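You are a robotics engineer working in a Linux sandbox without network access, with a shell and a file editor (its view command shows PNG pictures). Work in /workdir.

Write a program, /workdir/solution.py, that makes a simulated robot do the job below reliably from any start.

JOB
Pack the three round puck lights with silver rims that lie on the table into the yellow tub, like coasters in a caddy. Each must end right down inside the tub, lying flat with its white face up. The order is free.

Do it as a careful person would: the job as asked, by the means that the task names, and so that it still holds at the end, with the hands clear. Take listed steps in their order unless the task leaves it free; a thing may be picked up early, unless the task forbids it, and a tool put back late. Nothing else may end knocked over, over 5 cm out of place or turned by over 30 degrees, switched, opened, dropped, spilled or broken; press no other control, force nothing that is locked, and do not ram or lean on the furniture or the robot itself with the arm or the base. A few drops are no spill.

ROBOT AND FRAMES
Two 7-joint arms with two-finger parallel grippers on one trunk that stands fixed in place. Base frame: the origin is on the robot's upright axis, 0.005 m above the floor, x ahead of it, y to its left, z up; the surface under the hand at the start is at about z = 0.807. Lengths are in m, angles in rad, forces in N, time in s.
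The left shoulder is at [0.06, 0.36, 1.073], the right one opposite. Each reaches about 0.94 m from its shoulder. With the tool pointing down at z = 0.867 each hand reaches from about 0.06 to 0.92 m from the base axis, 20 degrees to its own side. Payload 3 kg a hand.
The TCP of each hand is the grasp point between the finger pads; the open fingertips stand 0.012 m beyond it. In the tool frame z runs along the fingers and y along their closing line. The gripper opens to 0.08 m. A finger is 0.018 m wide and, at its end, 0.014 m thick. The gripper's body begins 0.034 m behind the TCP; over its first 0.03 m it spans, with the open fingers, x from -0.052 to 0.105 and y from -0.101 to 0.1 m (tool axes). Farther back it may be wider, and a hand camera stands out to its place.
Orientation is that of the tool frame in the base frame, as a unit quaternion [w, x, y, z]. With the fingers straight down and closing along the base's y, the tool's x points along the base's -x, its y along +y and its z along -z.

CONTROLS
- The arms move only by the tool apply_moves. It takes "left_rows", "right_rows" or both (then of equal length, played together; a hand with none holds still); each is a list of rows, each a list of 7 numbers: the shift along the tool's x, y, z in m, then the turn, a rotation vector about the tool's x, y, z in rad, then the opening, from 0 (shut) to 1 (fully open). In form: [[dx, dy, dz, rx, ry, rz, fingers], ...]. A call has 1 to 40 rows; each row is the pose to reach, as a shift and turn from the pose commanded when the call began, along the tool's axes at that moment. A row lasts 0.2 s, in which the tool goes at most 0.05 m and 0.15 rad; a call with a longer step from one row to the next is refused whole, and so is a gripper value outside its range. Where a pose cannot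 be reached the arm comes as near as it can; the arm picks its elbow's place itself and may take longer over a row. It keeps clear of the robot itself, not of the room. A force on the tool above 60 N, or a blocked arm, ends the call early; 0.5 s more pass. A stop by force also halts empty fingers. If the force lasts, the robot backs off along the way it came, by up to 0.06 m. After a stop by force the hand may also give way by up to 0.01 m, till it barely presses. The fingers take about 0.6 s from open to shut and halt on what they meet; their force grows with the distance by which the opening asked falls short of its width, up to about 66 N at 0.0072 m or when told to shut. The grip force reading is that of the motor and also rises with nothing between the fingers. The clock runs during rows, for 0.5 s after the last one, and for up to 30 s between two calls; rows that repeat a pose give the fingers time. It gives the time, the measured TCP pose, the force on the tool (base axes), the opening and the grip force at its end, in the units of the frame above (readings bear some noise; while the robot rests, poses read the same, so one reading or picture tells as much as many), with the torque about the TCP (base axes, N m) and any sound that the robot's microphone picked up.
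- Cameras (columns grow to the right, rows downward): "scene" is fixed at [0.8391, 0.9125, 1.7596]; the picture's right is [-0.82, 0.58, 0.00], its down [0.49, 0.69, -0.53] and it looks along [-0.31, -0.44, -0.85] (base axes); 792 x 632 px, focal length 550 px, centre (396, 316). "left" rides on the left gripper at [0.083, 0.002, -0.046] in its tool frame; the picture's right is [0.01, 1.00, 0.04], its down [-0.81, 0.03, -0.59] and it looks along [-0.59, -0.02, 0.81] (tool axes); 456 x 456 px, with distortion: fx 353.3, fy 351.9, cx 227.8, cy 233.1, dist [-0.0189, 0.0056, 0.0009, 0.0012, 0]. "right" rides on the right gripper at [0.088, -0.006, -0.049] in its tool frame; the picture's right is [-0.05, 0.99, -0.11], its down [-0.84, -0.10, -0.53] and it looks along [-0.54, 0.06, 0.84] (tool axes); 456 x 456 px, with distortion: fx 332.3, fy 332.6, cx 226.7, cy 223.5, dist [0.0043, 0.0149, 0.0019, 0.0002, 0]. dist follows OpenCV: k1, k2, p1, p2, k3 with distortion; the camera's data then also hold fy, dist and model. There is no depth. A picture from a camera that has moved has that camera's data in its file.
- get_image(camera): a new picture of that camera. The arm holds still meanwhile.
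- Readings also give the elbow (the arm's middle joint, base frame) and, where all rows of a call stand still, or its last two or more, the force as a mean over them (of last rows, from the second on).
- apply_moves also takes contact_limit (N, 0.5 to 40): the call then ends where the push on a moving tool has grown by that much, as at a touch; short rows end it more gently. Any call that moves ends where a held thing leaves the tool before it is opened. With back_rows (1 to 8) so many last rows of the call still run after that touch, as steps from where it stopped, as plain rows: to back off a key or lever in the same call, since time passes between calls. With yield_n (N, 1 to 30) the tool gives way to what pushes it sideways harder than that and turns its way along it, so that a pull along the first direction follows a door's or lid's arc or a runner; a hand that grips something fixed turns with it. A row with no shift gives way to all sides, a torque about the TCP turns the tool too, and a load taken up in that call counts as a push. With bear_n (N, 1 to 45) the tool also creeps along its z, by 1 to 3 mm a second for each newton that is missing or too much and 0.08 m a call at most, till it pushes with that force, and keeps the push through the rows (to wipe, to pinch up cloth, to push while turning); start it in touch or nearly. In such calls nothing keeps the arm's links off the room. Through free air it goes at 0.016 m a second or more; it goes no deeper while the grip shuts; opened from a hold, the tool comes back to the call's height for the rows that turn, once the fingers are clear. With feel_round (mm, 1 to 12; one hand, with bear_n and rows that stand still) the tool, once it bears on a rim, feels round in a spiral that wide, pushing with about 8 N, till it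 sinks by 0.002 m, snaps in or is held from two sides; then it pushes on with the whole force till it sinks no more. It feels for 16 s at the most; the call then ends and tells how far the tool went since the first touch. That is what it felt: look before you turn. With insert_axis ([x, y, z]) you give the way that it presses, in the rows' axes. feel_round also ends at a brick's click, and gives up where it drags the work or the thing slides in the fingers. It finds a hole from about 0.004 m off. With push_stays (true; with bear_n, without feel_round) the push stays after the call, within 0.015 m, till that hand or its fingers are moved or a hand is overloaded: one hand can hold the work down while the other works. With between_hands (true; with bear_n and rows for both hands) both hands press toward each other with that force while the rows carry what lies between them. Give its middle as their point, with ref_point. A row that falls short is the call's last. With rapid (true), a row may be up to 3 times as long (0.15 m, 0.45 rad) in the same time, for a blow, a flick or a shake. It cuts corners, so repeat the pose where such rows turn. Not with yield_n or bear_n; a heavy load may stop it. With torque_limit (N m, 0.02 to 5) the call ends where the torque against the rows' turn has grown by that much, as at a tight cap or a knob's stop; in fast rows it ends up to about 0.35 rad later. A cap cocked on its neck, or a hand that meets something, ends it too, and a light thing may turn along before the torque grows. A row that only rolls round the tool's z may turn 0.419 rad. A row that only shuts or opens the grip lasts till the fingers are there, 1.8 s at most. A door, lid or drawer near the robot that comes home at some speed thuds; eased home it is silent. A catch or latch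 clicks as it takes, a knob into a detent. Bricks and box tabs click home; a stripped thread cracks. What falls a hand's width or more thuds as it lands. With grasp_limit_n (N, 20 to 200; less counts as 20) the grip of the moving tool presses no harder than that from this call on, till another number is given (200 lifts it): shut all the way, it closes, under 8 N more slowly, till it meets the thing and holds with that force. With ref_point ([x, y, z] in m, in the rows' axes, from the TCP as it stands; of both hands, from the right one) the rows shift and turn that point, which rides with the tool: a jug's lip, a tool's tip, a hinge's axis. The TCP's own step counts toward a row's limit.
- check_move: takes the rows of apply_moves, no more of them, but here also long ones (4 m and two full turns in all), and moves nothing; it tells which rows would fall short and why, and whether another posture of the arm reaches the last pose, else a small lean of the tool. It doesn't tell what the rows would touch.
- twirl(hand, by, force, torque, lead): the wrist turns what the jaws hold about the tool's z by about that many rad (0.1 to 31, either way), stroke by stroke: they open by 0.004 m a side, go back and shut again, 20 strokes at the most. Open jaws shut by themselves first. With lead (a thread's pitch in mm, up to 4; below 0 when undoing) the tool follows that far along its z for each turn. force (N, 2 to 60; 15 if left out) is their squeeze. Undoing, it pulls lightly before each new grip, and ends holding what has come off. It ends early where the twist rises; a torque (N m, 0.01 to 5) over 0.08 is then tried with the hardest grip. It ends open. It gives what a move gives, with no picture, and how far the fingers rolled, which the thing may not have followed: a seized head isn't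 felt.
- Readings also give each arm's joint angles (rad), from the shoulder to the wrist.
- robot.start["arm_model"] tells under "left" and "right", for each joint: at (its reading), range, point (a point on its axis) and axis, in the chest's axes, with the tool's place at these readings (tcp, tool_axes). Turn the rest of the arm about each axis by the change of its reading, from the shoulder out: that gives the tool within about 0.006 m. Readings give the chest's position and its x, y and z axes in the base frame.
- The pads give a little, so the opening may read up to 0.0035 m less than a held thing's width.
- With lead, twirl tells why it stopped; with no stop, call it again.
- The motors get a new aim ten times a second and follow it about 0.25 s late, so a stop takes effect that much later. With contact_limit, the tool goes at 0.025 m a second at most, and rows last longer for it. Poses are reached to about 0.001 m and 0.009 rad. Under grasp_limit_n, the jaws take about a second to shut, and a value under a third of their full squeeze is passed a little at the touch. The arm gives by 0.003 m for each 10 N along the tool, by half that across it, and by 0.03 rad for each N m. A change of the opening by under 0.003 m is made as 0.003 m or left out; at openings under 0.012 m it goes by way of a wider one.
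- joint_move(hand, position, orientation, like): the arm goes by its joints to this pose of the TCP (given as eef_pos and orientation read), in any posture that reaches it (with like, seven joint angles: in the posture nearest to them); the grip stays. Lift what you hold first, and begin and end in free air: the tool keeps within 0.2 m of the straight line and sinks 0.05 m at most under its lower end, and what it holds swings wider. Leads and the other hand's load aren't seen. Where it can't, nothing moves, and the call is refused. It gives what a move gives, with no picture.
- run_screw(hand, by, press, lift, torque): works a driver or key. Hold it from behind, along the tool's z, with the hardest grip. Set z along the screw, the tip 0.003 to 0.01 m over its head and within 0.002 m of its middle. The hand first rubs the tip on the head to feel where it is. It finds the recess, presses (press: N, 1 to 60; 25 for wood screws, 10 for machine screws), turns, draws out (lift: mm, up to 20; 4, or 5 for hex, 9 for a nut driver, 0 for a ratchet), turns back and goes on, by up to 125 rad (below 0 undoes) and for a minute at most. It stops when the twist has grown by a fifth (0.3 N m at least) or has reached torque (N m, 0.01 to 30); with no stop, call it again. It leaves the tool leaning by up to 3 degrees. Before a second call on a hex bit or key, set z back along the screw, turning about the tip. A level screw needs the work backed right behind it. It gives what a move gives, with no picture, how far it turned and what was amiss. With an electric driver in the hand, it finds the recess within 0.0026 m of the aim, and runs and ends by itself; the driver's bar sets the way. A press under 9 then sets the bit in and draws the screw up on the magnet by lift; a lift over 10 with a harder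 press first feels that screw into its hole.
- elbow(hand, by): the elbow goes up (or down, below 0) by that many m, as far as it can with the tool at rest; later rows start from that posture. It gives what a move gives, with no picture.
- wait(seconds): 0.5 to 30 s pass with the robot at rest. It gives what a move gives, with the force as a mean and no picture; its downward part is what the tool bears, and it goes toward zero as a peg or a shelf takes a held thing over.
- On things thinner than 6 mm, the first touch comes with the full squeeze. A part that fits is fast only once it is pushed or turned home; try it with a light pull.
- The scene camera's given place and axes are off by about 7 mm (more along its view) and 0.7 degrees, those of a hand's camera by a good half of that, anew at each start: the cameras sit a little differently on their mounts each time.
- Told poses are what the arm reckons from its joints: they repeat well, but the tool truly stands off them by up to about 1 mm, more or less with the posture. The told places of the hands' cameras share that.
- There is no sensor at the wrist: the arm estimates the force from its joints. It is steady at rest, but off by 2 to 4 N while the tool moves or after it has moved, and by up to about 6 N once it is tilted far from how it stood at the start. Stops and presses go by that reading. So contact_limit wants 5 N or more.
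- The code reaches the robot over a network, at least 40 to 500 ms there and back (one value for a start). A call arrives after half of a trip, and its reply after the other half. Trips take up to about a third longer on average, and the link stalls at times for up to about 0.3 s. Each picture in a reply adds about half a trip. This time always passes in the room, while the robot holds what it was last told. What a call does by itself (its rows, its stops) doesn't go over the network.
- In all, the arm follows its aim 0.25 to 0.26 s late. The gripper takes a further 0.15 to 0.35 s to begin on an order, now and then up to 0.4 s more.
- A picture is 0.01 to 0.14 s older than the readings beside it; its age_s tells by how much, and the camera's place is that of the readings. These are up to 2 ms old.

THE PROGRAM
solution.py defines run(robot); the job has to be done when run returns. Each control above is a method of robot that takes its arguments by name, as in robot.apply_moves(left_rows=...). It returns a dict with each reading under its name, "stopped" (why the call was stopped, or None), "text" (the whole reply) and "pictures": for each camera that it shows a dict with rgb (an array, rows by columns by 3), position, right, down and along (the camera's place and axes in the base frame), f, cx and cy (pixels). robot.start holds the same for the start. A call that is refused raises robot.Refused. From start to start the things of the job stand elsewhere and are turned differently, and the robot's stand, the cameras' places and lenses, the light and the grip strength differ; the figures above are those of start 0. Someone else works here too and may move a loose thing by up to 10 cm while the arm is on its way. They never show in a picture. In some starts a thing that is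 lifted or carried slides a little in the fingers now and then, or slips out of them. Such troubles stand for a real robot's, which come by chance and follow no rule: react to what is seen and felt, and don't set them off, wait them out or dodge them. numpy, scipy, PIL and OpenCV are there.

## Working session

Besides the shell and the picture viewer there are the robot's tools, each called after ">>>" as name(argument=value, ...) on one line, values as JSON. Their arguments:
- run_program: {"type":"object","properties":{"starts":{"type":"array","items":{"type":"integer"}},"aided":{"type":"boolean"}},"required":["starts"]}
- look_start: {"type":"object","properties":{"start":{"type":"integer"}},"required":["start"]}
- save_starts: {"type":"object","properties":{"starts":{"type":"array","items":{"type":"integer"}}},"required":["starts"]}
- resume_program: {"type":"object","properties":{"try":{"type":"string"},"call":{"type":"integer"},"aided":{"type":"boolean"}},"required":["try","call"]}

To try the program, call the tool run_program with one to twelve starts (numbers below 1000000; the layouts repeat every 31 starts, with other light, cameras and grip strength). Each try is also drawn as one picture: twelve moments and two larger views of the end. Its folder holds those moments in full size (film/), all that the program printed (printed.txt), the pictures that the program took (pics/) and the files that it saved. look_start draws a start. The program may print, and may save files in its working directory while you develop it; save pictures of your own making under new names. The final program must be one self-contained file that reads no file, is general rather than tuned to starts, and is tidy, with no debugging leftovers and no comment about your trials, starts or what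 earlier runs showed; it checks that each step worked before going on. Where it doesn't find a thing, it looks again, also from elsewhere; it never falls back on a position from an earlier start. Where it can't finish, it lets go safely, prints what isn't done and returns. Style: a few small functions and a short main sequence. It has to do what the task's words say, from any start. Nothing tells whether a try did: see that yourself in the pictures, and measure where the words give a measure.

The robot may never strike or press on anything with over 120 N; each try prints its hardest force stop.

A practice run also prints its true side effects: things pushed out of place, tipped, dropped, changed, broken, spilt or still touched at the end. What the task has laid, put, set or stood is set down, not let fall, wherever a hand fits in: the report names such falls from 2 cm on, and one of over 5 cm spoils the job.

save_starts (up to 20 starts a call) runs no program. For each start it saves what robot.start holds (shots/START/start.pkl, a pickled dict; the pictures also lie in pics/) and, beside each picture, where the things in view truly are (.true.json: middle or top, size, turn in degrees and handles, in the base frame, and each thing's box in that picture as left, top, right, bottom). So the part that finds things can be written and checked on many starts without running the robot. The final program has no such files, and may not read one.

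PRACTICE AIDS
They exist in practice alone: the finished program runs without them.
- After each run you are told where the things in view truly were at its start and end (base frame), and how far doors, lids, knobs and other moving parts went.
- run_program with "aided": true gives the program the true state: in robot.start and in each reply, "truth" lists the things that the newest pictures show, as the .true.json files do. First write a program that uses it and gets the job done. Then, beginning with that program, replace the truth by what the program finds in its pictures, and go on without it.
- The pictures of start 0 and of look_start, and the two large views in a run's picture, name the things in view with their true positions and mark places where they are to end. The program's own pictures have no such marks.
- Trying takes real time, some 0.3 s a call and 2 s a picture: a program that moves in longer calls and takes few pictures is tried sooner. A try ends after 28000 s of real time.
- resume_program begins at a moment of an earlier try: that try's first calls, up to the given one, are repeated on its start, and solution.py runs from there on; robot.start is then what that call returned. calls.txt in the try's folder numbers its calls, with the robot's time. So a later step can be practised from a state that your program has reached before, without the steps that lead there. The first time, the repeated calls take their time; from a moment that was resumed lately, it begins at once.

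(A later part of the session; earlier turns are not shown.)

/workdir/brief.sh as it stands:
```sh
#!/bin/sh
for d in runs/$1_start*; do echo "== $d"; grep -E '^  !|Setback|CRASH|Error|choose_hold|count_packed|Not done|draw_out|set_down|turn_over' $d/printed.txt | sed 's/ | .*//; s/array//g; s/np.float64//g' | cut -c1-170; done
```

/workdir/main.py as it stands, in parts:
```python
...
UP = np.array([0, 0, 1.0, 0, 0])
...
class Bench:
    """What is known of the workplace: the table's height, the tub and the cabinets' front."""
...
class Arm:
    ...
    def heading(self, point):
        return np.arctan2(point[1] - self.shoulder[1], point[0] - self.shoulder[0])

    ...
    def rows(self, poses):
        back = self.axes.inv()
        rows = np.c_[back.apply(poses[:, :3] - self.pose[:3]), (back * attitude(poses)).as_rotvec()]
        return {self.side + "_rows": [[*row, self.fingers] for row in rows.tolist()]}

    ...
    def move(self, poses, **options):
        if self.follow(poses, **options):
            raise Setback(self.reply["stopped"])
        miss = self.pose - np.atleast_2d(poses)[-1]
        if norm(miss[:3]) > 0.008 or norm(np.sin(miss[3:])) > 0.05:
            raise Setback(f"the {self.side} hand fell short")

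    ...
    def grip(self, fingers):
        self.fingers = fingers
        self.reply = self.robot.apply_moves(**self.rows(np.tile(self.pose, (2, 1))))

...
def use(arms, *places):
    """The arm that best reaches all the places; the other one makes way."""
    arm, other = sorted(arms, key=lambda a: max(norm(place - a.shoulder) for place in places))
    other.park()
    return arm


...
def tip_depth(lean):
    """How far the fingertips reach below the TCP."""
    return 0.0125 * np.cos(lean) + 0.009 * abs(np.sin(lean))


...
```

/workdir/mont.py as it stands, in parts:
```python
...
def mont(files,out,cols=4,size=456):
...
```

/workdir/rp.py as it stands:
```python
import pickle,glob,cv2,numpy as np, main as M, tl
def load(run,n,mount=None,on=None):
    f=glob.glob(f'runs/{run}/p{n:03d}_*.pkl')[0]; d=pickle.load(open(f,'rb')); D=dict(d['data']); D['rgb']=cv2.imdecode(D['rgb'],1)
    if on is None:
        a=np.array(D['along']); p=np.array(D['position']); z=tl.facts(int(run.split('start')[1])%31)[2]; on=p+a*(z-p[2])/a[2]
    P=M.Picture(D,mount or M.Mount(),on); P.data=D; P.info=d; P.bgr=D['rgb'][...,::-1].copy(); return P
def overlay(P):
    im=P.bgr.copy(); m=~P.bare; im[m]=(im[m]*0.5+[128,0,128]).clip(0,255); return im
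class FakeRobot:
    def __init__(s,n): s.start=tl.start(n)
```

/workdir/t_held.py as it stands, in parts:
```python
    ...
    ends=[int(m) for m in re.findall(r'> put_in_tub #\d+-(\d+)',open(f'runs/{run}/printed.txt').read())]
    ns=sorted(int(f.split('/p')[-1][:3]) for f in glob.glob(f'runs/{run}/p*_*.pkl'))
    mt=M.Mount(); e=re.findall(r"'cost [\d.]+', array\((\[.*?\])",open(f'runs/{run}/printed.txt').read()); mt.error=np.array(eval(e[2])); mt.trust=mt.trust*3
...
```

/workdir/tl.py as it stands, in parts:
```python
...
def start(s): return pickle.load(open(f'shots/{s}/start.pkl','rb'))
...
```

```bash
cd /workdir && ./brief.sh 009
```

```text
== runs/009_start0
  > choose_hold #35-35 ('left', ([41.,  0.]), 'cost 0.00', None, 'front 5.0 0.752 gap 0.195')
  > count_packed #55-64 0.8092126480760891
  > choose_hold #78-78 ('left', ([35., 18.]), 'cost 10.47', None, 'front 5.0 0.752 gap 0.063')
  > count_packed #99-108 1.802093503720655
  > choose_hold #122-122 ('left', ([23., 38.]), 'cost 2.61', ([-0.05,  0.  ,  0.  ,  0.  ,  0.  ]), 'front 5.0 0.752 gap 0.074')
  > draw_out #122-130 (None, 'table 0.8063')
  > choose_hold #145-145 ('left', ([12.,  0.]), 'cost 0.92', None, 'front 5.0 0.752 gap 0.125')
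  > count_packed #165-174 2.8202308780751935
== runs/009_start19
  > choose_hold #35-35 ('left', ([49.,  0.]), 'cost 0.00', None, 'front 0.5 0.738 gap 0.238')
  > count_packed #55-64 1.3008332876250441
  > choose_hold #78-78 ('left', ([-50.,   0.]), 'cost 0.00', None, 'front 0.5 0.738 gap 0.389')
  > count_packed #98-107 2.3199917722377803
  > choose_hold #121-121 ('left', ([54.,  0.]), 'cost 0.00', None, 'front 0.5 0.738 gap 0.453')
  > count_packed #141-150 3.156872157000532
== runs/009_start2
  > choose_hold #35-35 ('left', ([50.,  0.]), 'cost 0.00', None, 'front 0.0 0.785 gap 0.322')
  ! put_in_tub #45-46 stopped in row 4 (left hand): the held thing left the tool; the commanded pose is now the measured one
Setback: stopped in row 4 (left hand): the held thing left the tool; the commanded pose is now the measured one
  > choose_hold #62-62 ('left', ([32.,  0.]), 'cost 0.00', None, 'front 0.0 0.785 gap 0.354')
  ! put_in_tub #72-73 stopped in row 5 (left hand): the held thing left the tool; the commanded pose is now the measured one
Setback: stopped in row 5 (left hand): the held thing left the tool; the commanded pose is now the measured one
  > choose_hold #88-88 ('left', ([50.,  0.]), 'cost 0.00', None, 'front 0.0 0.785 gap 0.325')
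  > count_packed #108-117 0.9087453703439782
  > choose_hold #131-131 ('left', ([32.,  0.]), 'cost 0.00', None, 'front 0.0 0.785 gap 0.356')
  > count_packed #151-160 1.9474393886143353
  > choose_hold #174-174 ('left', ([-35.,   0.]), 'cost 0.00', None, 'front 0.0 0.785 gap 0.367')
  > count_packed #194-203 2.5703973431296387
== runs/009_start23
  > choose_hold #35-35 ('left', ([-10.,   0.]), 'cost 0.00', None, 'front 5.0 0.734 gap 0.316')
  > count_packed #55-64 1.3081414468046157
  > choose_hold #78-78 ('left', ([-1., 18.]), 'cost 8.61', None, 'front 5.0 0.734 gap 0.065')
  > count_packed #99-108 1.2024353566492905
  > choose_hold #122-122 ('left', ([-50.,   0.]), 'cost 0.00', None, 'front 5.0 0.734 gap 0.318')
  ! put_in_tub #132-135 stopped in row 5 (left hand): the held thing left the tool; the commanded pose is now the measured one
Setback: stopped in row 5 (left hand): the held thing left the tool; the commanded pose is now the measured one
  > choose_hold #150-150 ('left', ([-48.,   0.]), 'cost 0.00', None, 'front 5.0 0.734 gap 0.356')
  ! put_in_tub #160-161 stopped in row 5 (left hand): the held thing left the tool; the commanded pose is now the measured one
Setback: stopped in row 5 (left hand): the held thing left the tool; the commanded pose is now the measured one
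  > choose_hold #177-177 ('left', ([-48.,   0.]), 'cost 0.00', None, 'front 5.0 0.734 gap 0.354')
  ! put_in_tub #187-188 stopped in row 5 (left hand): the held thing left the tool; the commanded pose is now the measured one
Setback: stopped in row 5 (left hand): the held thing left the tool; the commanded pose is now the measured one
  > choose_hold #203-203 ('left', ([-48.,   0.]), 'cost 0.00', None, 'front 5.0 0.734 gap 0.354')
  ! put_in_tub #213-214 stopped in row 5 (left hand): the held thing left the tool; the commanded pose is now the measured one
Setback: stopped in row 5 (left hand): the held thing left the tool; the commanded pose is now the measured one
  > choose_hold #229-229 ('left', ([-48.,   0.]), 'cost 0.00', None, 'front 5.0 0.734 gap 0.355')
  ! put_in_tub #239-246 the touch did not come at the expected height
  > set_down #246-250 (None, 'table 0.9378')
Setback: the touch did not come at the expected height
  > choose_hold #286-286 ('left', ([-48.,   0.]), 'cost 0.00', None, 'front 5.0 0.730 gap 0.350')
  ! put_in_tub #296-299 stopped in row 4 (left hand): the held thing left the tool; the commanded pose is now the measured one
Setback: stopped in row 4 (left hand): the held thing left the tool; the commanded pose is now the measured one
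  > choose_hold #314-314 ('left', ([-27.,   0.]), 'cost 0.10', None, 'front 5.0 0.730 gap 0.374')
  ! put_in_tub #324-325 stopped in row 4 (left hand): the held thing left the tool; the commanded pose is now the measured one
  > set_down #325-329 (None, 'table 0.9382')
Setback: stopped in row 4 (left hand): the held thing left the tool; the commanded pose is now the measured one
Not done: 2 of 3 puck lights lie in the tub.
== runs/009_start26
  > choose_hold #35-35 ('left', ([16.,  0.]), 'cost 0.10', None, 'front -40.0 0.728 gap 0.408')
  > count_packed #55-64 0.743752575219256
  > choose_hold #78-78 ('left', ([-27.,  38.]), 'cost 5.87', ([-0.0141,  0.0141,  0.    ,  0.    ,  0.    ]), 'front -40.0 0.728 gap 0.058')
  > draw_out #78-86 (None, 'table 0.9125')
  > choose_hold #101-101 ('left', ([-37.,  38.]), 'cost 4.13', ([-0.02,  0.  ,  0.  ,  0.  ,  0.  ]), 'front -40.0 0.728 gap 0.078')
  > draw_out #101-109 (None, 'table 0.9125')
  > choose_hold #124-124 ('left', ([-66.,   0.]), 'cost 0.00', None, 'front -40.0 0.728 gap 0.388')
  > count_packed #144-153 1.749046945708951
  > choose_hold #167-167 ('left', ([-17.,  38.]), 'cost 9.83', ([ 0.0185, -0.0077,  0.    ,  0.    ,  0.    ]), 'front -40.0 0.728 gap 0.094')
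  > draw_out #167-175 (None, 'table 0.9126')
  > choose_hold #190-190 ('left', ([-16.,  38.]), 'cost 6.44', ([0.0141, 0.0141, 0.    , 0.    , 0.    ]), 'front -40.0 0.728 gap 0.085')
  > draw_out #190-198 (None, 'table 0.9126')
  > choose_hold #213-213 ('left', ([-27.,  38.]), 'cost 3.82', ([-0.0141, -0.0141,  0.    ,  0.    ,  0.    ]), 'front -40.0 0.728 gap 0.084')
  > draw_out #213-221 (None, 'table 0.9126')
  > choose_hold #236-236 ('left', ([-16.,  38.]), 'cost 6.06', ([0.0141, 0.0141, 0.    , 0.    , 0.    ]), 'front -40.0 0.728 gap 0.086')
  > draw_out #236-244 (None, 'table 0.9126')
  > choose_hold #259-259 ('left', ([-28.,  38.]), 'cost 5.06', ([-0.0077, -0.0185,  0.    ,  0.    ,  0.    ]), 'front -40.0 0.728 gap 0.085')
  > draw_out #259-267 (None, 'table 0.9126')
Not done: 2 of 3 puck lights lie in the tub.
== runs/009_start4
  > choose_hold #35-35 ('right', ([-44.,   0.]), 'cost 0.00', None, 'front -1.0 0.857 gap 0.262')
  > count_packed #55-64 1.15510404737799
  > choose_hold #78-78 ('right', ([-34.,   0.]), 'cost 0.26', None, 'front -1.0 0.857 gap 0.190')
  > count_packed #98-107 2.1796537966542924
  > choose_hold #121-121 ('right', ([-37.,  10.]), 'cost 2.49', None, 'front -1.0 0.857 gap 0.404')
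  > count_packed #141-150 3.1805395727927883
```

```bash
cd /workdir && awk '/#(8[3-9]|9[0-9]|13[0-6]|15[7-9]|16[0-2]|23[6-9]|24[0-9]|32[2-9]) /' runs/009_start23/printed.txt | sed 's/ q \[[^]]*\]//' | cut -c1-190; grep -E "spot #(9[0-9]|13[0-9]|24[0-9])-|put_in_tub|pick" runs/009_start23/printed.txt | sed 's/array//g' | awk -F'|' '{print substr($1,1,30) $2}'
```

```text
      #84 t=89.5 l [0.617, 0.6625, 0.9724] F [-0.8, -0.9, 0.2] op 0.0799 
      #85 t=91.7 l [0.6148, 0.6621, 0.9525] F [-0.1, -1.2, 1.3] op 0.0799 stopped in row 8 (left hand): the force on the tool changed by as much as was asked; the commanded pose now li
      #86 t=92.6 l [0.6156, 0.6611, 0.9534] F [-0.3, -0.7, 0.6] op 0.0799 
      #87 t=94.5 l [0.6155, 0.6611, 0.9535] F [-0.4, -0.8, 0.6] op 0.0684 
      #89 t=96.4 l [0.5661, 0.6572, 1.0523] F [-1.2, -0.3, -0.9] op 0.0684 
      #91 t=99.6 l [0.4079, 0.4114, 1.07] F [-0.2, 1.0, -0.8] op 0.068 
      #92 t=102.5 l [0.2631, 0.1826, 1.0854] F [1.8, 0.1, -1.2] op 0.0677 
      #94 t=105.2 l [0.2647, 0.1834, 1.0404] F [0.4, -0.2, 0.0] op 0.0677 
      #96 t=107.5 l [0.2635, 0.1832, 1.0217] F [1.5, -0.2, 0.5] op 0.0677 stopped in row 7 (left hand): the force on the tool changed by as much as was asked; the commanded pose now li
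      #97 t=108.4 l [0.2635, 0.1834, 1.0226] F [1.2, 0.3, -1.2] op 0.0677 
      #98 t=109.9 l [0.2635, 0.1834, 1.0225] F [1.1, 0.7, 0.0] op 0.0796 
      #99 t=111.0 l [0.2636, 0.1833, 1.0532] F [0.9, 0.2, -0.5] op 0.0796 
      #130 t=143.6 l [0.4241, -0.0705, 0.9514] F [0.0, 0.0, 0.1] op 0.0796 
      #131 t=145.4 l [0.4242, -0.0704, 0.9514] F [-0.3, 0.3, 0.9] op 0.0666 
      #133 t=147.3 l [0.4234, -0.0702, 1.0531] F [-0.5, 0.2, -1.9] op 0.0666 
      #135 t=149.0 l [0.3502, 0.0457, 1.0662] F [-0.2, -0.2, 0.0] op 0.0166 stopped in row 5 (left hand): the held thing left the tool; the commanded pose is now the measured one heard: thud
      #136 t=151.1 l [0.3501, 0.0452, 1.0663] F [0.0, -0.1, 0.7] op 0.0799 
      #157 t=175.1 l [0.3794, 0.005, 0.9503] F [-0.3, -0.3, 2.4] op 0.0799 stopped in row 8 (left hand): the force on the tool changed by as much as was asked; the commanded pose now li
      #158 t=175.9 l [0.3793, 0.0049, 0.9512] F [-0.3, 0.2, 1.3] op 0.0799 
      #159 t=177.6 l [0.3794, 0.0049, 0.9512] F [0.3, -0.6, 1.0] op 0.0666 
      #161 t=179.4 l [0.379, 0.0056, 1.0344] F [0.4, 1.6, -0.2] op 0.0166 stopped in row 5 (left hand): the held thing left the tool; the commanded pose is now the measured one
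      #162 t=180.9 l [0.379, 0.0056, 1.0346] F [0.3, 1.0, -0.2] op 0.0799 
      #236 t=265.6 l [0.3809, 0.005, 0.9503] F [-0.2, 0.3, 3.0] op 0.0799 stopped in row 8 (left hand): the force on the tool changed by as much as was asked; the commanded pose now li
      #237 t=266.4 l [0.3805, 0.0051, 0.9513] F [-0.8, 0.2, 1.6] op 0.0799 
      #238 t=268.0 l [0.3805, 0.0052, 0.9513] F [-0.6, 0.1, 1.5] op 0.0666 
      #240 t=269.9 l [0.3807, 0.0049, 1.0531] F [-0.5, 1.3, -1.5] op 0.0666 
      #242 t=272.1 l [0.2612, 0.1838, 1.0812] F [1.2, 0.2, -0.8] op 0.0666 
      #244 t=274.8 l [0.2609, 0.1858, 1.0403] F [0.5, 1.0, 3.7] op 0.0666 
      #246 t=276.1 l [0.261, 0.1855, 1.0402] F [-1.0, 0.5, 2.0] op 0.0666 stopped in row 2 (left hand): the force on the tool changed by as much as was asked; the commanded pose now li
      #247 t=277.0 l [0.2615, 0.1861, 1.0525] F [-0.3, 0.3, -1.5] op 0.0666 
      #248 t=279.1 l [0.3816, 0.0055, 1.0522] F [-0.5, 0.3, -1.3] op 0.0666 
      #249 t=282.4 l [0.3802, 0.0047, 0.9864] F [0.4, -0.1, 0.6] op 0.0666 
      #322 t=364.2 l [0.353, 0.0495, 0.9515] F [0.2, -1.2, 1.2] op 0.0799 
      #323 t=365.8 l [0.3529, 0.0495, 0.9516] F [-0.1, -0.2, 0.9] op 0.068 
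      #325 t=367.2 l [0.3531, 0.0491, 1.0198] F [0.1, -0.3, -0.7] op 0.0572 stopped in row 4 (left hand): the held thing left the tool; the commanded pose is now the measured one
      #326 t=368.2 l [0.3528, 0.0494, 1.0535] F [-0.9, 0.7, -0.4] op 0.0 
      #327 t=369.1 l [0.3528, 0.0493, 1.0534] F [-1.0, 0.7, -0.4] op 0.0 
      #328 t=372.4 l [0.3537, 0.0495, 0.9861] F [-0.5, 0.6, 1.2] op 0.0 
      #329 t=374.7 l [0.3522, 0.0493, 0.9631] F [-0.2, 0.0, 1.4] op 0.0 stopped in row 8 (left hand): the force on the tool changed by as much as was asked; the commanded pose now li
  > pick #35-45 (([ 0.3923,  0 P[0.424,-0.071,0.945] P[0.393,0.299,0.945] P[0.613,0.662,0.945] T[0.263,0.183,0.973]
  > put_in_tub #45-55 (None, ' P[0.424,-0.071,0.945] P[0.263,0.182,0.949] P[0.613,0.662,0.945] T[0.263,0.183,0.973]
  > pick #78-88 (([ 0.6155,  0 P[0.424,-0.071,0.945] P[0.263,0.182,0.949] P[0.613,0.661,0.945]
  > spot #93-93 ('tub', ([0.26 P[0.424,-0.071,0.945] P[0.263,0.182,0.949] P[0.266,0.185,1.076] T[0.263,0.183,0.973]
  > spot #95-95 ("tub's mouth" P[0.424,-0.071,0.945] P[0.263,0.182,0.949] P[0.267,0.185,1.031]/1 T[0.263,0.183,0.973]
  > put_in_tub #88-99 (None, ' P[0.424,-0.071,0.945] P[0.26,0.185,0.948] P[0.28,0.174,0.99]/104 T[0.262,0.184,0.973]
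  > pick #122-132 (([ 0.4242,  P[0.424,-0.071,0.945] P[0.26,0.185,0.948] P[0.28,0.174,0.99]/104 T[0.262,0.184,0.973]
  ! put_in_tub #132-135 stoppe P[0.379,0.004,0.945] P[0.26,0.185,0.948] P[0.28,0.174,0.99]/104 T[0.262,0.184,0.973]
  > pick #150-160 (([ 0.3794,  P[0.38,0.004,0.945] P[0.26,0.185,0.948] P[0.28,0.174,0.99]/104 T[0.262,0.184,0.973]
  ! put_in_tub #160-161 stoppe P[0.381,0.005,0.945] P[0.26,0.185,0.948] P[0.28,0.174,0.99]/104 T[0.262,0.184,0.973]
  > pick #177-187 (([ 0.381 ,  P[0.381,0.006,0.945] P[0.26,0.185,0.948] P[0.28,0.174,0.99]/104 T[0.262,0.184,0.973]
  ! put_in_tub #187-188 stoppe P[0.381,0.005,0.945] P[0.26,0.185,0.948] P[0.28,0.174,0.99]/104 T[0.262,0.184,0.973]
  > pick #203-213 (([ 0.3812,  P[0.381,0.005,0.945] P[0.26,0.185,0.948] P[0.28,0.174,0.99]/104 T[0.262,0.184,0.973]
  ! put_in_tub #213-214 stoppe P[0.381,0.005,0.945] P[0.26,0.185,0.948] P[0.28,0.174,0.99]/104 T[0.262,0.184,0.973]
  > pick #229-239 (([ 0.3805,  P[0.381,0.005,0.945] P[0.26,0.185,0.948] P[0.28,0.174,0.99]/104 T[0.262,0.184,0.973]
  > spot #243-243 ('tub', ([0. P[0.261,0.184,1.075] P[0.26,0.185,0.948] P[0.28,0.174,0.99]/104 T[0.262,0.184,0.973]
  > spot #245-245 ("tub's mout P[0.261,0.186,1.031] P[0.26,0.185,0.948] P[0.28,0.174,0.99]/104 T[0.262,0.184,0.973]
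  ! put_in_tub #239-246 the to P[0.261,0.185,1.031] P[0.26,0.185,0.948] P[0.28,0.174,0.99]/105 T[0.262,0.184,0.973]
  > pick #286-296 (([ 0.3804,  P[0.381,0.006,0.945] P[0.26,0.185,0.948] P[0.28,0.174,0.99]/105 T[0.262,0.184,0.973]
  ! put_in_tub #296-299 stoppe P[0.353,0.049,0.945] P[0.26,0.185,0.948] P[0.28,0.174,0.99]/105 T[0.262,0.184,0.973]
  > pick #314-324 (([ 0.3529,  P[0.353,0.049,0.945] P[0.26,0.185,0.948] P[0.28,0.174,0.99]/105 T[0.262,0.184,0.973]
  ! put_in_tub #324-325 stoppe P[0.353,0.049,0.945] P[0.26,0.185,0.948] P[0.28,0.174,0.99]/105 T[0.262,0.184,0.973]
```

```bash
cd /workdir && ls runs/009_start23/ | grep -E 'p(08|09|10|13|23|24|32)'| tr '\n' ' '; cat > show.py <<'E'
import sys,glob
from rp import *; from mont import mont
run=sys.argv[1]; ims=[]
ns=sorted(int(f.split('/p')[-1][:3]) for f in glob.glob(f'runs/{run}/p*_*.pkl'))
for a in sys.argv[4:]:
    lo,hi=(list(map(int,a.split('-')))*2)[:2]
    for n in ns:
        if lo<=n<=hi:
            im=load(run,n).bgr; cv2.putText(im,str(n),(5,25),0,.9,(0,0,255),2); ims.append(im)
mont(ims,'v/a.png',int(sys.argv[2]),int(sys.argv[3]))
E
python3 show.py 009_start23 5 340 88-108 239-245 324
```

```text
p081_left.pkl p083_left.pkl p088_left.pkl p093_left.pkl p095_left.pkl p102_left.pkl p105_left.pkl p108_left.pkl p132_left.pkl p138_scene.pkl p232_left.pkl p234_left.pkl p239_left.pkl p243_left.pkl p245_left.pkl p324_left.pkl 
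```

View /workdir/v/a.png

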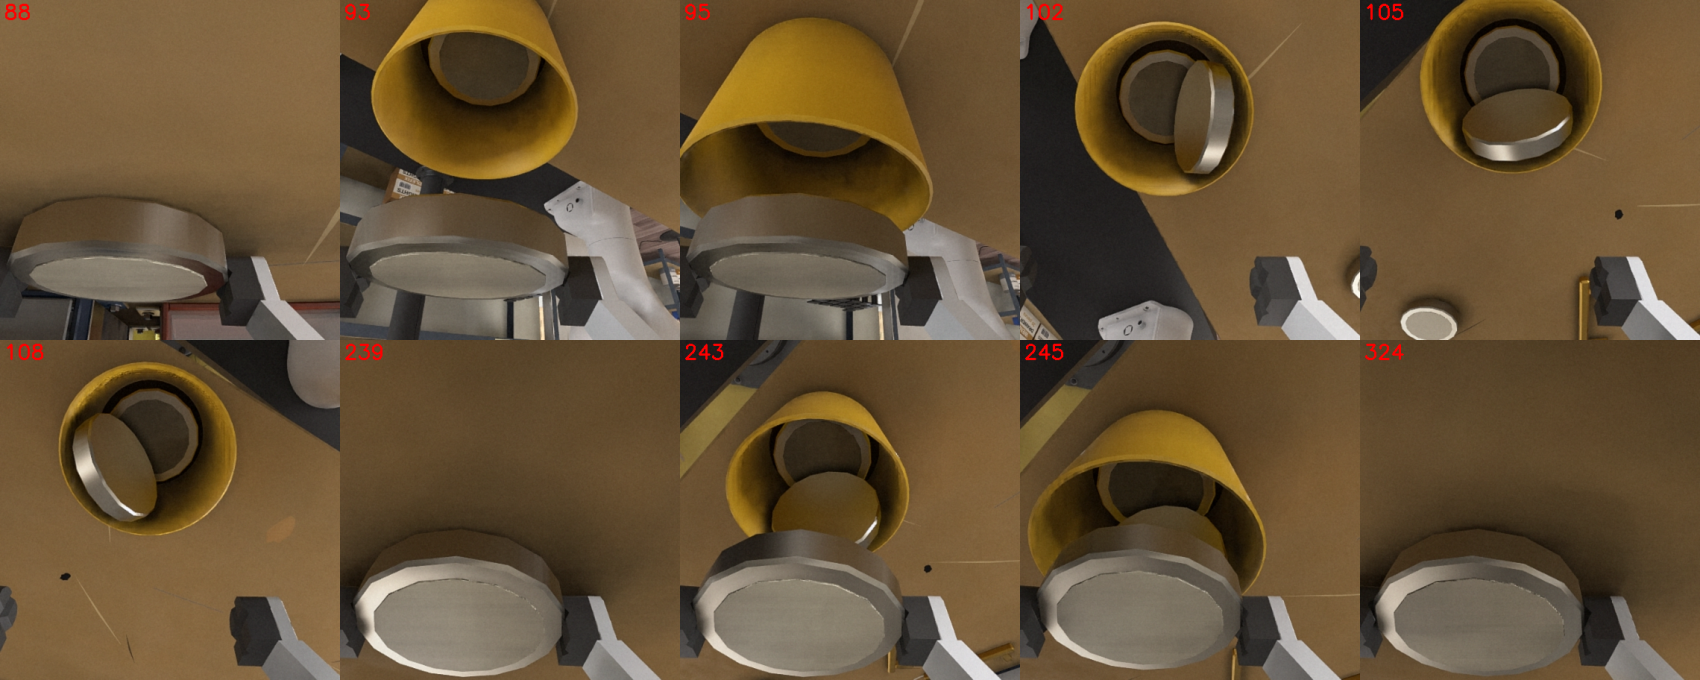

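```bash
cd /workdir && python3 - <<'E'
import glob,re,pickle,numpy as np
from scipy.spatial.transform import Rotation as Ro
np.set_printoptions(precision=4,suppress=True,linewidth=200)
for run in sorted(glob.glob('runs/009*')):
    txt=open(run+'/printed.txt').read()
    for m in re.finditer(r'> pick #\d+-(\d+)',txt):
        n=int(m.group(1)); d=pickle.load(open(glob.glob(f'{run}/p{n:03d}_*')[0],'rb')); r=d['reply']; c=d['cam']
        tcp=np.array(r[c+'_eef_pos']); R=Ro.from_quat(np.roll(r[c+'_orientation'],-1))
        t=min([t for t in d['truth'] if t['name']=='puck light'],key=lambda t:np.linalg.norm(t['centre']-tcp))
        res=re.search(r'([>!]) put_in_tub #%d-\d+ (.{18})'%n,txt)
        print(run[5:],n,'op',r[c+'_opening'],'F',r[c+'_finger_force'],'size',t['size'],'in tool',R.inv().apply(t['centre']-tcp),res.groups())
E
sed -n 155,165p runs/009_start23/calls.txt | cut -c1-300
```

```text
009_start0 45 op 0.0663 F 66.2 size [0.069, 0.069, 0.013] in tool [ 0.0003 -0.0007  0.0069] ('>', "(None, 'table 0.80")
009_start0 88 op 0.0657 F 66.1 size [0.069, 0.069, 0.013] in tool [ 0.0068 -0.0002  0.0076] ('>', "(None, 'table 0.80")
009_start0 155 op 0.0673 F 65.9 size [0.069, 0.069, 0.013] in tool [ 0.0005 -0.0001  0.0076] ('>', "(None, 'table 0.80")
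009_start19 45 op 0.0724 F 26.4 size [0.075, 0.075, 0.014] in tool [0.0019 0.0001 0.0063] ('>', "(None, 'table 0.94")
009_start19 88 op 0.0744 F 25.9 size [0.075, 0.075, 0.014] in tool [0.001  0.0006 0.0067] ('>', "(None, 'table 0.94")
009_start19 131 op 0.0724 F 26.1 size [0.075, 0.075, 0.014] in tool [0.0002 0.0003 0.0069] ('>', "(None, 'table 0.94")
009_start2 45 op 0.0692 F 30.3 size [0.072, 0.072, 0.013] in tool [-0.0003  0.001   0.0069] ('!', 'stopped in row 4 (')
009_start2 72 op 0.0683 F 29.9 size [0.072, 0.072, 0.013] in tool [0.0009 0.0006 0.0065] ('!', 'stopped in row 5 (')
009_start2 98 op 0.0686 F 29.9 size [0.072, 0.072, 0.013] in tool [-0.0001  0.0015  0.007 ] ('>', "(None, 'table 0.92")
009_start2 141 op 0.0684 F 29.9 size [0.072, 0.072, 0.013] in tool [-0.001   0.0006  0.0068] ('>', "(None, 'table 0.92")
009_start2 184 op 0.0692 F 30.1 size [0.072, 0.072, 0.013] in tool [0.0004 0.0012 0.0069] ('>', "(None, 'table 0.92")
009_start23 45 op 0.067 F 35.0 size [0.069, 0.069, 0.013] in tool [-0.0007  0.0001  0.0065] ('>', "(None, 'table 0.93")
009_start23 88 op 0.0684 F 34.5 size [0.069, 0.069, 0.013] in tool [ 0.005  -0.0002  0.0073] ('>', "(None, 'table 0.93")
009_start23 132 op 0.0666 F 35.1 size [0.069, 0.069, 0.013] in tool [-0.0004 -0.0005  0.0064] ('!', 'stopped in row 5 (')
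009_start23 160 op 0.0666 F 34.8 size [0.069, 0.069, 0.013] in tool [-0.0011 -0.0001  0.0062] ('!', 'stopped in row 5 (')
009_start23 187 op 0.0666 F 34.6 size [0.069, 0.069, 0.013] in tool [0.0001 0.0001 0.0065] ('!', 'stopped in row 5 (')
009_start23 213 op 0.0666 F 35.1 size [0.069, 0.069, 0.013] in tool [-0.     -0.0003  0.0062] ('!', 'stopped in row 5 (')
009_start23 239 op 0.0666 F 35.0 size [0.069, 0.069, 0.013] in tool [-0.0005  0.0002  0.0063] ('!', 'the touch did not ')
009_start23 296 op 0.0666 F 34.4 size [0.069, 0.069, 0.013] in tool [-0.0002  0.0006  0.0065] ('!', 'stopped in row 4 (')
009_start23 324 op 0.068 F 35.0 size [0.069, 0.069, 0.013] in tool [-0.0003 -0.0004  0.0066] ('!', 'stopped in row 4 (')
009_start26 45 op 0.0667 F 33.3 size [0.068, 0.068, 0.013] in tool [0.0009 0.0006 0.0076] ('>', "(None, 'table 0.91")
009_start26 134 op 0.0665 F 33.1 size [0.068, 0.068, 0.013] in tool [0.0011 0.0003 0.0071] ('>', "(None, 'table 0.91")
009_start4 45 op 0.0691 F 27.9 size [0.071, 0.071, 0.013] in tool [-0.0009  0.0013  0.0061] ('>', "(None, 'table 0.82")
009_start4 88 op 0.0701 F 28.3 size [0.071, 0.071, 0.013] in tool [0.0008 0.001  0.006 ] ('>', "(None, 'table 0.82")
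009_start4 131 op 0.069 F 28.0 size [0.071, 0.071, 0.013] in tool [ 0.0007 -0.0002  0.0083] ('>', "(None, 'table 0.82")
155 171.5 s get_image
156 172.9 s apply_moves
157 175.1 s apply_moves
158 175.9 s apply_moves
159 177.6 s apply_moves
160 177.8 s get_image
161 179.4 s apply_moves
162 180.9 s apply_moves
163 181.8 s apply_moves
164 185.1 s apply_moves
165 185.2 s get_image
```

```bash
cd /workdir && grep -E "#9[4-8] " runs/009_start23/printed.txt | cut -c1-150; cat > solution.py <<'E'
def run(robot):
    def tr(tag):
        r=robot.get_image(camera='left'); print(tag,[(t['name'][0],t['centre'],t.get('tilt'),t.get('turn')) for t in r['truth'] if t['name'] in('puck light','yellow tub')])
    print(robot.start['text']); tr('before')
    r=robot.apply_moves(left_rows=[[0,0,0,0,0,0,1.0]]*2); print(r['text']); tr('after')
    print(' '*3000)
E
```

```text
      #94 t=105.2 l [0.2647, 0.1834, 1.0404] F [0.4, -0.2, 0.0] op 0.0677 q [0.803, -0.873, -0.269, 2.878, 0.098, 1.194, -1.869] 
      #96 t=107.5 l [0.2635, 0.1832, 1.0217] F [1.5, -0.2, 0.5] op 0.0677 q [0.805, -0.852, -0.278, 2.915, 0.098, 1.14, -1.881] stopped in row 7 (left
      #97 t=108.4 l [0.2635, 0.1834, 1.0226] F [1.2, 0.3, -1.2] op 0.0677 q [0.806, -0.845, -0.276, 2.908, 0.098, 1.148, -1.878] 
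      #98 t=109.9 l [0.2635, 0.1834, 1.0225] F [1.1, 0.7, 0.0] op 0.0796 q [0.805, -0.852, -0.281, 2.915, 0.099, 1.141, -1.883] 
```

>>> resume_program(try="009_start23", call=97, aided=true)

```text
start 23: the program ran to its end; ended at 110 s after 3 calls; force stops 0; side effects: none; picture: runs/010_start23/film.png
truly, at the start (base frame, m): puck light middle [0.424, -0.071, 0.945], turned 84.0 degrees; spare pot top [0.263, 0.183, 0.942], turned 109.0 degrees; puck light middle [0.394, 0.299, 0.945], turned 32.0 degrees; puck light middle [0.613, 0.662, 0.945], turned 27.0 degrees; puck lights drawer middle [0.776, 0.106, 1.222], slid to 0.0279 (shut 0.0, open 0.153); cabinet knob middle [0.531, 0.511, 0.953], turned -104.0 degrees; cabinet knob middle [0.563, 0.361, 0.953], turned -96.0 degrees; bar pull middle [0.546, 0.088, 0.943], turned -32.0 degrees; cabinet knob middle [0.58, 0.488, 0.953], turned -109.0 degrees; switches drawer middle [0.803, 0.108, 1.138], slid to 0.0 (shut 0.0, open 0.153); cabinet knob middle [0.603, 0.433, 0.953], turned -55.0 degrees; bar pull middle [0.763, 0.318, 1.207], turned -84.0 degrees; long pulls drawer middle [0.758, 0.317, 1.222], slid to 0.0279 (shut 0.0, open 0.153); yellow tub middle [0.263, 0.183, 0.973], turned 109.0 degrees; bar pull middle [0.665, 0.139, 0.943], turned -87.0 degrees; cabinet knob middle [0.587, 0.59, 0.953], turned -47.0 degrees
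truly, at the end (base frame, m): puck light middle [0.424, -0.071, 0.945], turned 84.0 degrees; puck light middle [0.269, 0.187, 0.961], turned -117.0 degrees; yellow tub middle [0.263, 0.183, 0.973], turned 109.0 degrees; bar pull middle [0.546, 0.088, 0.943], turned -32.0 degrees; cabinet knob middle [0.563, 0.361, 0.953], turned -96.0 degrees; bar pull middle [0.665, 0.139, 0.943], turned -87.0 degrees; foam packing block middle [0.552, -0.193, 0.96]; cabinet knob middle [0.603, 0.433, 0.953], turned -55.0 degrees; cabinet knob middle [0.531, 0.511, 0.953], turned -104.0 degrees; cabinet knob middle [0.58, 0.488, 0.953], turned -109.0 degrees
truly, parts that move: puck lights drawer slides from 0 (shut) to 153 (open) mm: 27.9 at the start, 27.9 to 27.9 on the way, 27.9 at the end; switches drawer slides from 0 (shut) to 153 (open) mm: 0 at the start, 0 to 0 on the way, 0 at the end; long pulls drawer slides from 0 (shut) to 153 (open) mm: 27.9 at the start, 27.9 to 27.9 on the way, 27.9 at the end; blue parts cabinet ninth drawer slides from 0 (shut) to 153 (open) mm: 0 at the start, 0 to 0 on the way, 0 at the end; short pulls drawer slides from 0 (shut) to 153 (open) mm: 0 at the start, 0 to 0 on the way, 0 at the end; hinge plates drawer slides from 0 (shut) to 153 (open) mm: 0 at the start, 0 to 0 on the way, 0 at the end; corner blocks drawer slides from 0 (shut) to 153 (open) mm: 0 at the start, 0 to 0 on the way, 0 at the end; driver bits drawer slides from 0 (shut) to 153 (open) mm: 0 at the start, 0 to 0 on the way, 0 at the end
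```

```bash
cd /workdir && grep -vE '^(right|chest| *$)' runs/010_start23/printed.txt | cut -c1-260
```

```text
t: 108.4
left_eef_pos: [0.2633, 0.1832, 1.0225]
left_orientation: [0.048, 0.932, 0.329, -0.145]
left_force: [1.2, 0.3, -1.2]
left_wrist_torque: [-0.02, 0.23, -0.11]
left_opening: 0.0677
left_finger_force: 32.1
left_joint angles: [0.806, -0.845, -0.276, 2.908, 0.098, 1.148, -1.878]
left_elbow: [-0.0511, 0.508, 1.3419]
left joints allow a turn about the tool's z of: [2.618, -4.887]
before [('p', [0.424, -0.071, 0.945], 0, None), ('p', [0.263, 0.182, 0.949], 0, None), ('p', [0.266, 0.185, 1.013], 0, None), ('y', [0.263, 0.183, 0.973], 0, None)]
t: 110.1
left_eef_pos: [0.2634, 0.1831, 1.0225]
left_orientation: [0.049, 0.932, 0.329, -0.148]
left_force: [0.7, 0.7, -0.6]
left_mean force: [0.88, 0.62, -0.66]
left_wrist_torque: [-0.08, 0.22, -0.08]
left_opening: 0.0796
left_finger_force: 0.2
left_joint angles: [0.806, -0.845, -0.279, 2.908, 0.099, 1.148, -1.881]
left_elbow: [-0.0511, 0.508, 1.3419]
left joints allow a turn about the tool's z of: [2.618, -4.887]
after [('p', [0.424, -0.071, 0.945], 0, None), ('p', [0.263, 0.182, 0.948], 0, None), ('p', [0.269, 0.187, 0.961], 0, None), ('y', [0.263, 0.183, 0.973], 0, None)]
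```

```bash
cd /workdir && cat > exp_rel.py <<'E'

def run(robot):
    np.set_printoptions(precision=4, suppress=True, linewidth=200)
    rng=np.random.default_rng(1)
    T=robot.start['truth']; P=[t for t in T if t['name']=='puck light']
    z0=P[0]['foot_top_z'][0]; r=P[0]['size'][0]/2
    bench=Bench(z0); arms=[Arm(robot,s,bench) for s in('left','right')]
    others=[np.array(t['centre']) for t in T if 'centre' in t]
    c=max((np.array(p['centre']) for p in P if p['centre'][0]<0.55),key=lambda c:sorted(norm(o-c) for o in others if norm(o-c)>0.01)[0])
    home=c.copy(); arm=use(arms,c)
    for i in range(72):
        lean=np.radians([0,18][i%2]); mode=['full','gentle','limit'][(i//2)%3]
        try:
            yaw=arm.heading(home)+rng.uniform(-.3,.3); off=rng.uniform(-0.003,0.003)
            pose=np.r_[c[:2]+off*np.array([np.cos(yaw),np.sin(yaw)]),z0+tip_depth(lean)+0.001,yaw,lean]
            arm.move([pose+0.04*UP,pose],step=0.02)
            arm.fingers=0.0; arm.reply=robot.apply_moves(**arm.rows(np.tile(arm.pose,(2,1))),grasp_limit_n=20 if mode=='limit' else 200)
            f=arm.reply[arm.side+'_finger_force']
            d=home[:2]-c[:2]; p0=arm.pose
            arm.move([pose+0.03*UP,pose+np.r_[d,0.06,0,0]],step=0.02)
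            exp=arm.pose[:2]-off*np.array([np.cos(yaw),np.sin(yaw)])
            if mode=='gentle': arm.grip(min(1.0,(arm.reply[arm.side+'_opening']+0.004)/0.08))
            arm.grip(1.0); ok=True
        except Setback as e:
            print('setback',str(e)[:60]); arm.grip(1.0); ok=False; exp=home[:2]
        t=min([t for t in robot.get_image(camera=arm.side)['truth'] if t['name']=='puck light'],key=lambda t:norm(t['centre']-home))
        c=np.array(t['centre']); e=c[:2]-exp
        if ok: print('R',mode,round(np.degrees(lean)),round(off*1000,1),round(1000*(e@[np.cos(yaw),np.sin(yaw)]),1),round(1000*(e@[-np.sin(yaw),np.cos(yaw)]),1),t.get('tilt'),f)
    print(' '*3000)
E
cat main.py exp_rel.py > solution.py; python3 -c "import solution"
```

```text
(no output)
```

>>> run_program(starts=[23,0,19], aided=true)

```text
start 23: the program ran to its end; ended at 489 s after 378 calls; force stops 1, the hardest at 60 N; side effects: none; picture: runs/011_start23/film.png
truly, at the start (base frame, m): puck light middle [0.424, -0.071, 0.945], turned 84.0 degrees; spare pot top [0.263, 0.183, 0.942], turned 109.0 degrees; puck light middle [0.394, 0.299, 0.945], turned 32.0 degrees; puck light middle [0.613, 0.662, 0.945], turned 27.0 degrees; puck lights drawer middle [0.776, 0.106, 1.222], slid to 0.0279 (shut 0.0, open 0.153); cabinet knob middle [0.531, 0.511, 0.953], turned -104.0 degrees; cabinet knob middle [0.563, 0.361, 0.953], turned -96.0 degrees; bar pull middle [0.546, 0.088, 0.943], turned -32.0 degrees; cabinet knob middle [0.58, 0.488, 0.953], turned -109.0 degrees; switches drawer middle [0.803, 0.108, 1.138], slid to 0.0 (shut 0.0, open 0.153); cabinet knob middle [0.603, 0.433, 0.953], turned -55.0 degrees; bar pull middle [0.763, 0.318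, 1.207], turned -84.0 degrees; long pulls drawer middle [0.758, 0.317, 1.222], slid to 0.0279 (shut 0.0, open 0.153); yellow tub middle [0.263, 0.183, 0.973], turned 109.0 degrees; bar pull middle [0.665, 0.139, 0.943], turned -87.0 degrees; cabinet knob middle [0.587, 0.59, 0.953], turned -47.0 degrees
truly, at the end (base frame, m): puck light middle [0.428, -0.075, 0.945], turned 58.0 degrees; spare pot top [0.263, 0.183, 0.942], turned 109.0 degrees; puck light middle [0.394, 0.299, 0.945], turned 32.0 degrees; puck light middle [0.613, 0.662, 0.945], turned 27.0 degrees; foam packing block middle [0.552, -0.193, 0.96]; bar pull middle [0.546, 0.088, 0.943], turned -32.0 degrees; yellow tub middle [0.263, 0.183, 0.973], turned 109.0 degrees; bar pull middle [0.665, 0.139, 0.943], turned -87.0 degrees; cabinet knob middle [0.563, 0.361, 0.953], turned -96.0 degrees; cabinet knob middle [0.531, 0.511, 0.953], turned -104.0 degrees; cabinet knob middle [0.58, 0.488, 0.953], turned -109.0 degrees; cabinet knob middle [0.603, 0.433, 0.953], turned -55.0 degrees; bar pull middle [0.763, 0.318, 1.207], turned -84.0 degrees; long pulls drawer middle [0.758, 0.317, 1.222], slid to 0.0279 (shut 0.0, open 0.153); cabinet knob middle [0.587, 0.59, 0.953], turned -47.0 degrees; label printer middle [0.837, -0.137, 1.008], turned -85.0 degrees
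truly, parts that move: puck lights drawer slides from 0 (shut) to 153 (open) mm: 27.9 at the start, 27.9 to 27.9 on the way, 27.9 at the end; switches drawer slides from 0 (shut) to 153 (open) mm: 0 at the start, 0 to 0 on the way, 0 at the end; long pulls drawer slides from 0 (shut) to 153 (open) mm: 27.9 at the start, 27.9 to 27.9 on the way, 27.9 at the end; blue parts cabinet ninth drawer slides from 0 (shut) to 153 (open) mm: 0 at the start, 0 to 0 on the way, 0 at the end; label printer power button slides from 0 (shut) to 2 (open) mm: -0 at the start, -0 to -0 on the way, -0 at the end; blue parts cabinet twelfth drawer slides from 0 (shut) to 153 (open) mm: 0 at the start, 0 to 0 on the way, 0 at the end; short pulls drawer slides from 0 (shut) to 153 (open) mm: 0 at the start, 0 to 0 on the way, 0 at the end

start 0: the program ran to its end; ended at 513 s after 386 calls; force stops 0; side effects: none; picture: runs/011_start0/film.png
truly, at the start (base frame, m): puck light middle [0.666, 0.175, 0.813], turned 43.0 degrees; spare pot top [0.392, 0.326, 0.811], turned 3.0 degrees; puck light middle [0.496, 0.743, 0.813], turned -57.0 degrees; puck light middle [0.613, 0.918, 0.813], turned -5.0 degrees; yellow tub middle [0.392, 0.326, 0.841], turned 3.0 degrees; foam packing block middle [0.585, 0.052, 0.825]; bar pull middle [0.717, 0.491, 1.039], turned -84.0 degrees; label printer power button middle [0.753, 0.063, 0.884], slid to -0.0 (shut 0.0, open 0.002); cabinet knob middle [0.607, 0.54, 0.819], turned -110.0 degrees; long pulls drawer middle [0.756, 0.495, 1.052], slid to 0.0253 (shut 0.0, open 0.132); bar pull middle [0.629, 0.334, 0.823], turned -85.0 degrees; corner blocks drawer middle [0.755, 0.494, 0.979], slid to 0.0258 (shut 0.0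, open 0.132); cabinet knob middle [0.592, 0.633, 0.819], turned -31.0 degrees; bar pull middle [0.684, 0.339, 0.811], turned -86.0 degrees; switches drawer middle [0.773, 0.312, 0.979], slid to 0.0259 (shut 0.0, open 0.132); cabinet knob middle [0.668, 0.572, 0.819], turned -83.0 degrees
truly, at the end (base frame, m): puck light middle [0.666, 0.175, 0.813], turned 43.0 degrees; puck light middle [0.501, 0.741, 0.813], turned -55.0 degrees; puck light middle [0.613, 0.918, 0.813], turned -5.0 degrees; cabinet knob middle [0.635, 0.726, 0.819], turned -51.0 degrees; cabinet knob middle [0.592, 0.633, 0.819], turned -31.0 degrees; eighth concealed hinge arm middle [0.46, 0.935, 0.815], turned to -0.0 degrees (shut 0.0, open 95.0); twelfth concealed hinge arm middle [0.393, 0.928, 0.815], turned to -0.0 degrees (shut 0.0, open 95.0); cabinet knob middle [0.607, 0.54, 0.819], turned -110.0 degrees; concealed hinge middle [0.459, 0.981, 0.813], turned -89.0 degrees; boring bits drawer middle [0.738, 0.677, 0.906], slid to 0.0257 (shut 0.0, open 0.132); sixteenth concealed hinge arm middle [0.32, 0.922, 0.815], turned to -0.0 degrees (shut 0.0, open 95.0); concealed hinge middle [0.39, 0.974, 0.813], turned -86.0 degrees; covers drawer middle [0.763, 0.679, 0.833], slid to 0.0 (shut 0.0, open 0.132); concealed hinge middle [0.321, 0.967, 0.813], turned -91.0 degrees; red parts cabinet fifteenth drawer middle [0.762, 0.864, 0.908], slid to 0.0 (shut 0.0, open 0.111); red parts cabinet twentieth drawer middle [0.762, 0.864, 0.835], slid to 0.0 (shut 0.0, open 0.111)
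truly, parts that move: label printer power button slides from 0 (shut) to 2 (open) mm: -0 at the start, -0 to -0 on the way, -0 at the end; long pulls drawer slides from 0 (shut) to 132 (open) mm: 25.3 at the start, 25.3 to 25.3 on the way, 25.3 at the end; corner blocks drawer slides from 0 (shut) to 132 (open) mm: 25.8 at the start, 25.8 to 25.8 on the way, 25.8 at the end; switches drawer slides from 0 (shut) to 132 (open) mm: 25.9 at the start, 25.9 to 25.9 on the way, 25.9 at the end; puck lights drawer slides from 0 (shut) to 132 (open) mm: 0 at the start, 0 to 0 on the way, 0 at the end; boring bits drawer slides from 0 (shut) to 132 (open) mm: 25.7 at the start, 25.7 to 25.7 on the way, 25.7 at the end; hinge plates drawer slides from 0 (shut) to 132 (open) mm: 0 at the start, 0 to 0 on the way, 0 at the end; short pulls drawer slides from 0 (shut) to 132 (open) mm: 0 at the start, 0 to 0 on the way, 0 at the end

start 19: the program ran to its end; ended at 530 s after 386 calls; force stops 0; side effects: none; picture: runs/011_start19/film.png
truly, at the start (base frame, m): puck light middle [0.349, 0.016, 0.956], turned 101.0 degrees; spare pot top [0.41, 0.409, 0.954], turned 14.0 degrees; puck light middle [0.279, 0.66, 0.956], turned -111.0 degrees; puck light middle [0.492, 0.863, 0.956], turned -114.0 degrees; foam packing block middle [0.553, -0.013, 0.971]; label printer power button middle [0.75, -0.015, 1.039], slid to -0.0 (shut 0.0, open 0.002); bar pull middle [0.55, 0.212, 0.969], turned -102.0 degrees; bar pull middle [0.439, 0.225, 0.969], turned -98.0 degrees; yellow tub middle [0.41, 0.409, 0.987], turned 14.0 degrees; puck lights drawer middle [0.797, 0.273, 1.236], slid to 0.0291 (shut 0.0, open 0.155); cabinet knob middle [0.448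, 0.641, 0.964], turned -33.0 degrees; label printer middle [0.843, 0.024, 1.019], turned -89.0 degrees; switches drawer middle [0.826, 0.273, 1.151], slid to 0.0 (shut 0.0, open 0.155); cabinet knob middle [0.525, 0.548, 0.964], turned -81.0 degrees; cabinet knob middle [0.566, 0.532, 0.964], turned -71.0 degrees; blue parts cabinet ninth drawer middle [0.826, 0.273, 1.066], slid to 0.0 (shut 0.0, open 0.155)
truly, at the end (base frame, m): puck light middle [0.349, 0.016, 0.956], turned 101.0 degrees; puck light middle [0.279, 0.66, 0.956], turned -111.0 degrees; puck light middle [0.495, 0.861, 0.956], turned -116.0 degrees; cabinet knob middle [0.492, 0.705, 0.964], turned -47.0 degrees; eighth concealed hinge arm middle [0.487, 1.028, 0.959], turned to -0.0 degrees (shut 0.0, open 95.0); cabinet knob middle [0.548, 0.65, 0.964], turned -95.0 degrees; concealed hinge middle [0.49, 1.08, 0.957], turned -93.0 degrees; cabinet knob middle [0.448, 0.641, 0.964], turned -33.0 degrees; concealed hinge middle [0.409, 1.079, 0.957], turned -90.0 degrees; seventh concealed hinge arm middle [0.484, 1.152, 0.959], turned to -0.0 degrees (shut 0.0, open 95.0); eleventh concealed hinge arm middle [0.412, 1.151, 0.959], turned to -0.0 degrees (shut 0.0, open 95.0); cabinet knob middle [0.525, 0.548, 0.964], turned -81.0 degrees; red parts cabinet twentieth drawer middle [0.808, 0.916, 0.982], slid to 0.0253 (shut 0.0, open 0.13); fifteenth concealed hinge arm middle [0.331, 1.149, 0.959], turned to -0.0 degrees (shut 0.0, open 95.0); cabinet knob middle [0.566, 0.532, 0.964], turned -71.0 degrees; concealed hinge middle [0.488, 1.204, 0.957], turned -95.0 degrees
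truly, parts that move: label printer power button slides from 0 (shut) to 2 (open) mm: -0 at the start, -0 to -0 on the way, -0 at the end; puck lights drawer slides from 0 (shut) to 155 (open) mm: 29.1 at the start, 29.1 to 29.1 on the way, 29.1 at the end; switches drawer slides from 0 (shut) to 155 (open) mm: 0 at the start, 0 to 0 on the way, 0 at the end; blue parts cabinet ninth drawer slides from 0 (shut) to 155 (open) mm: 0 at the start, 0 to 0 on the way, 0 at the end; twelfth concealed hinge arm turns from 0 (shut) to 95 (open) degrees: -0 at the start, -0 to -0 on the way, -0 at the end; eighth concealed hinge arm turns from 0 (shut) to 95 (open) degrees: -0 at the start, -0 to -0 on the way, -0 at the end; sixteenth concealed hinge arm turns from 0 (shut) to 95 (open) degrees: -0 at the start, -0 to -0 on the way, -0 at the end; hinge plates drawer slides from 0 (shut) to 155 (open) mm: 0 at the start, 0 to 0 on the way, 0 at the end
```

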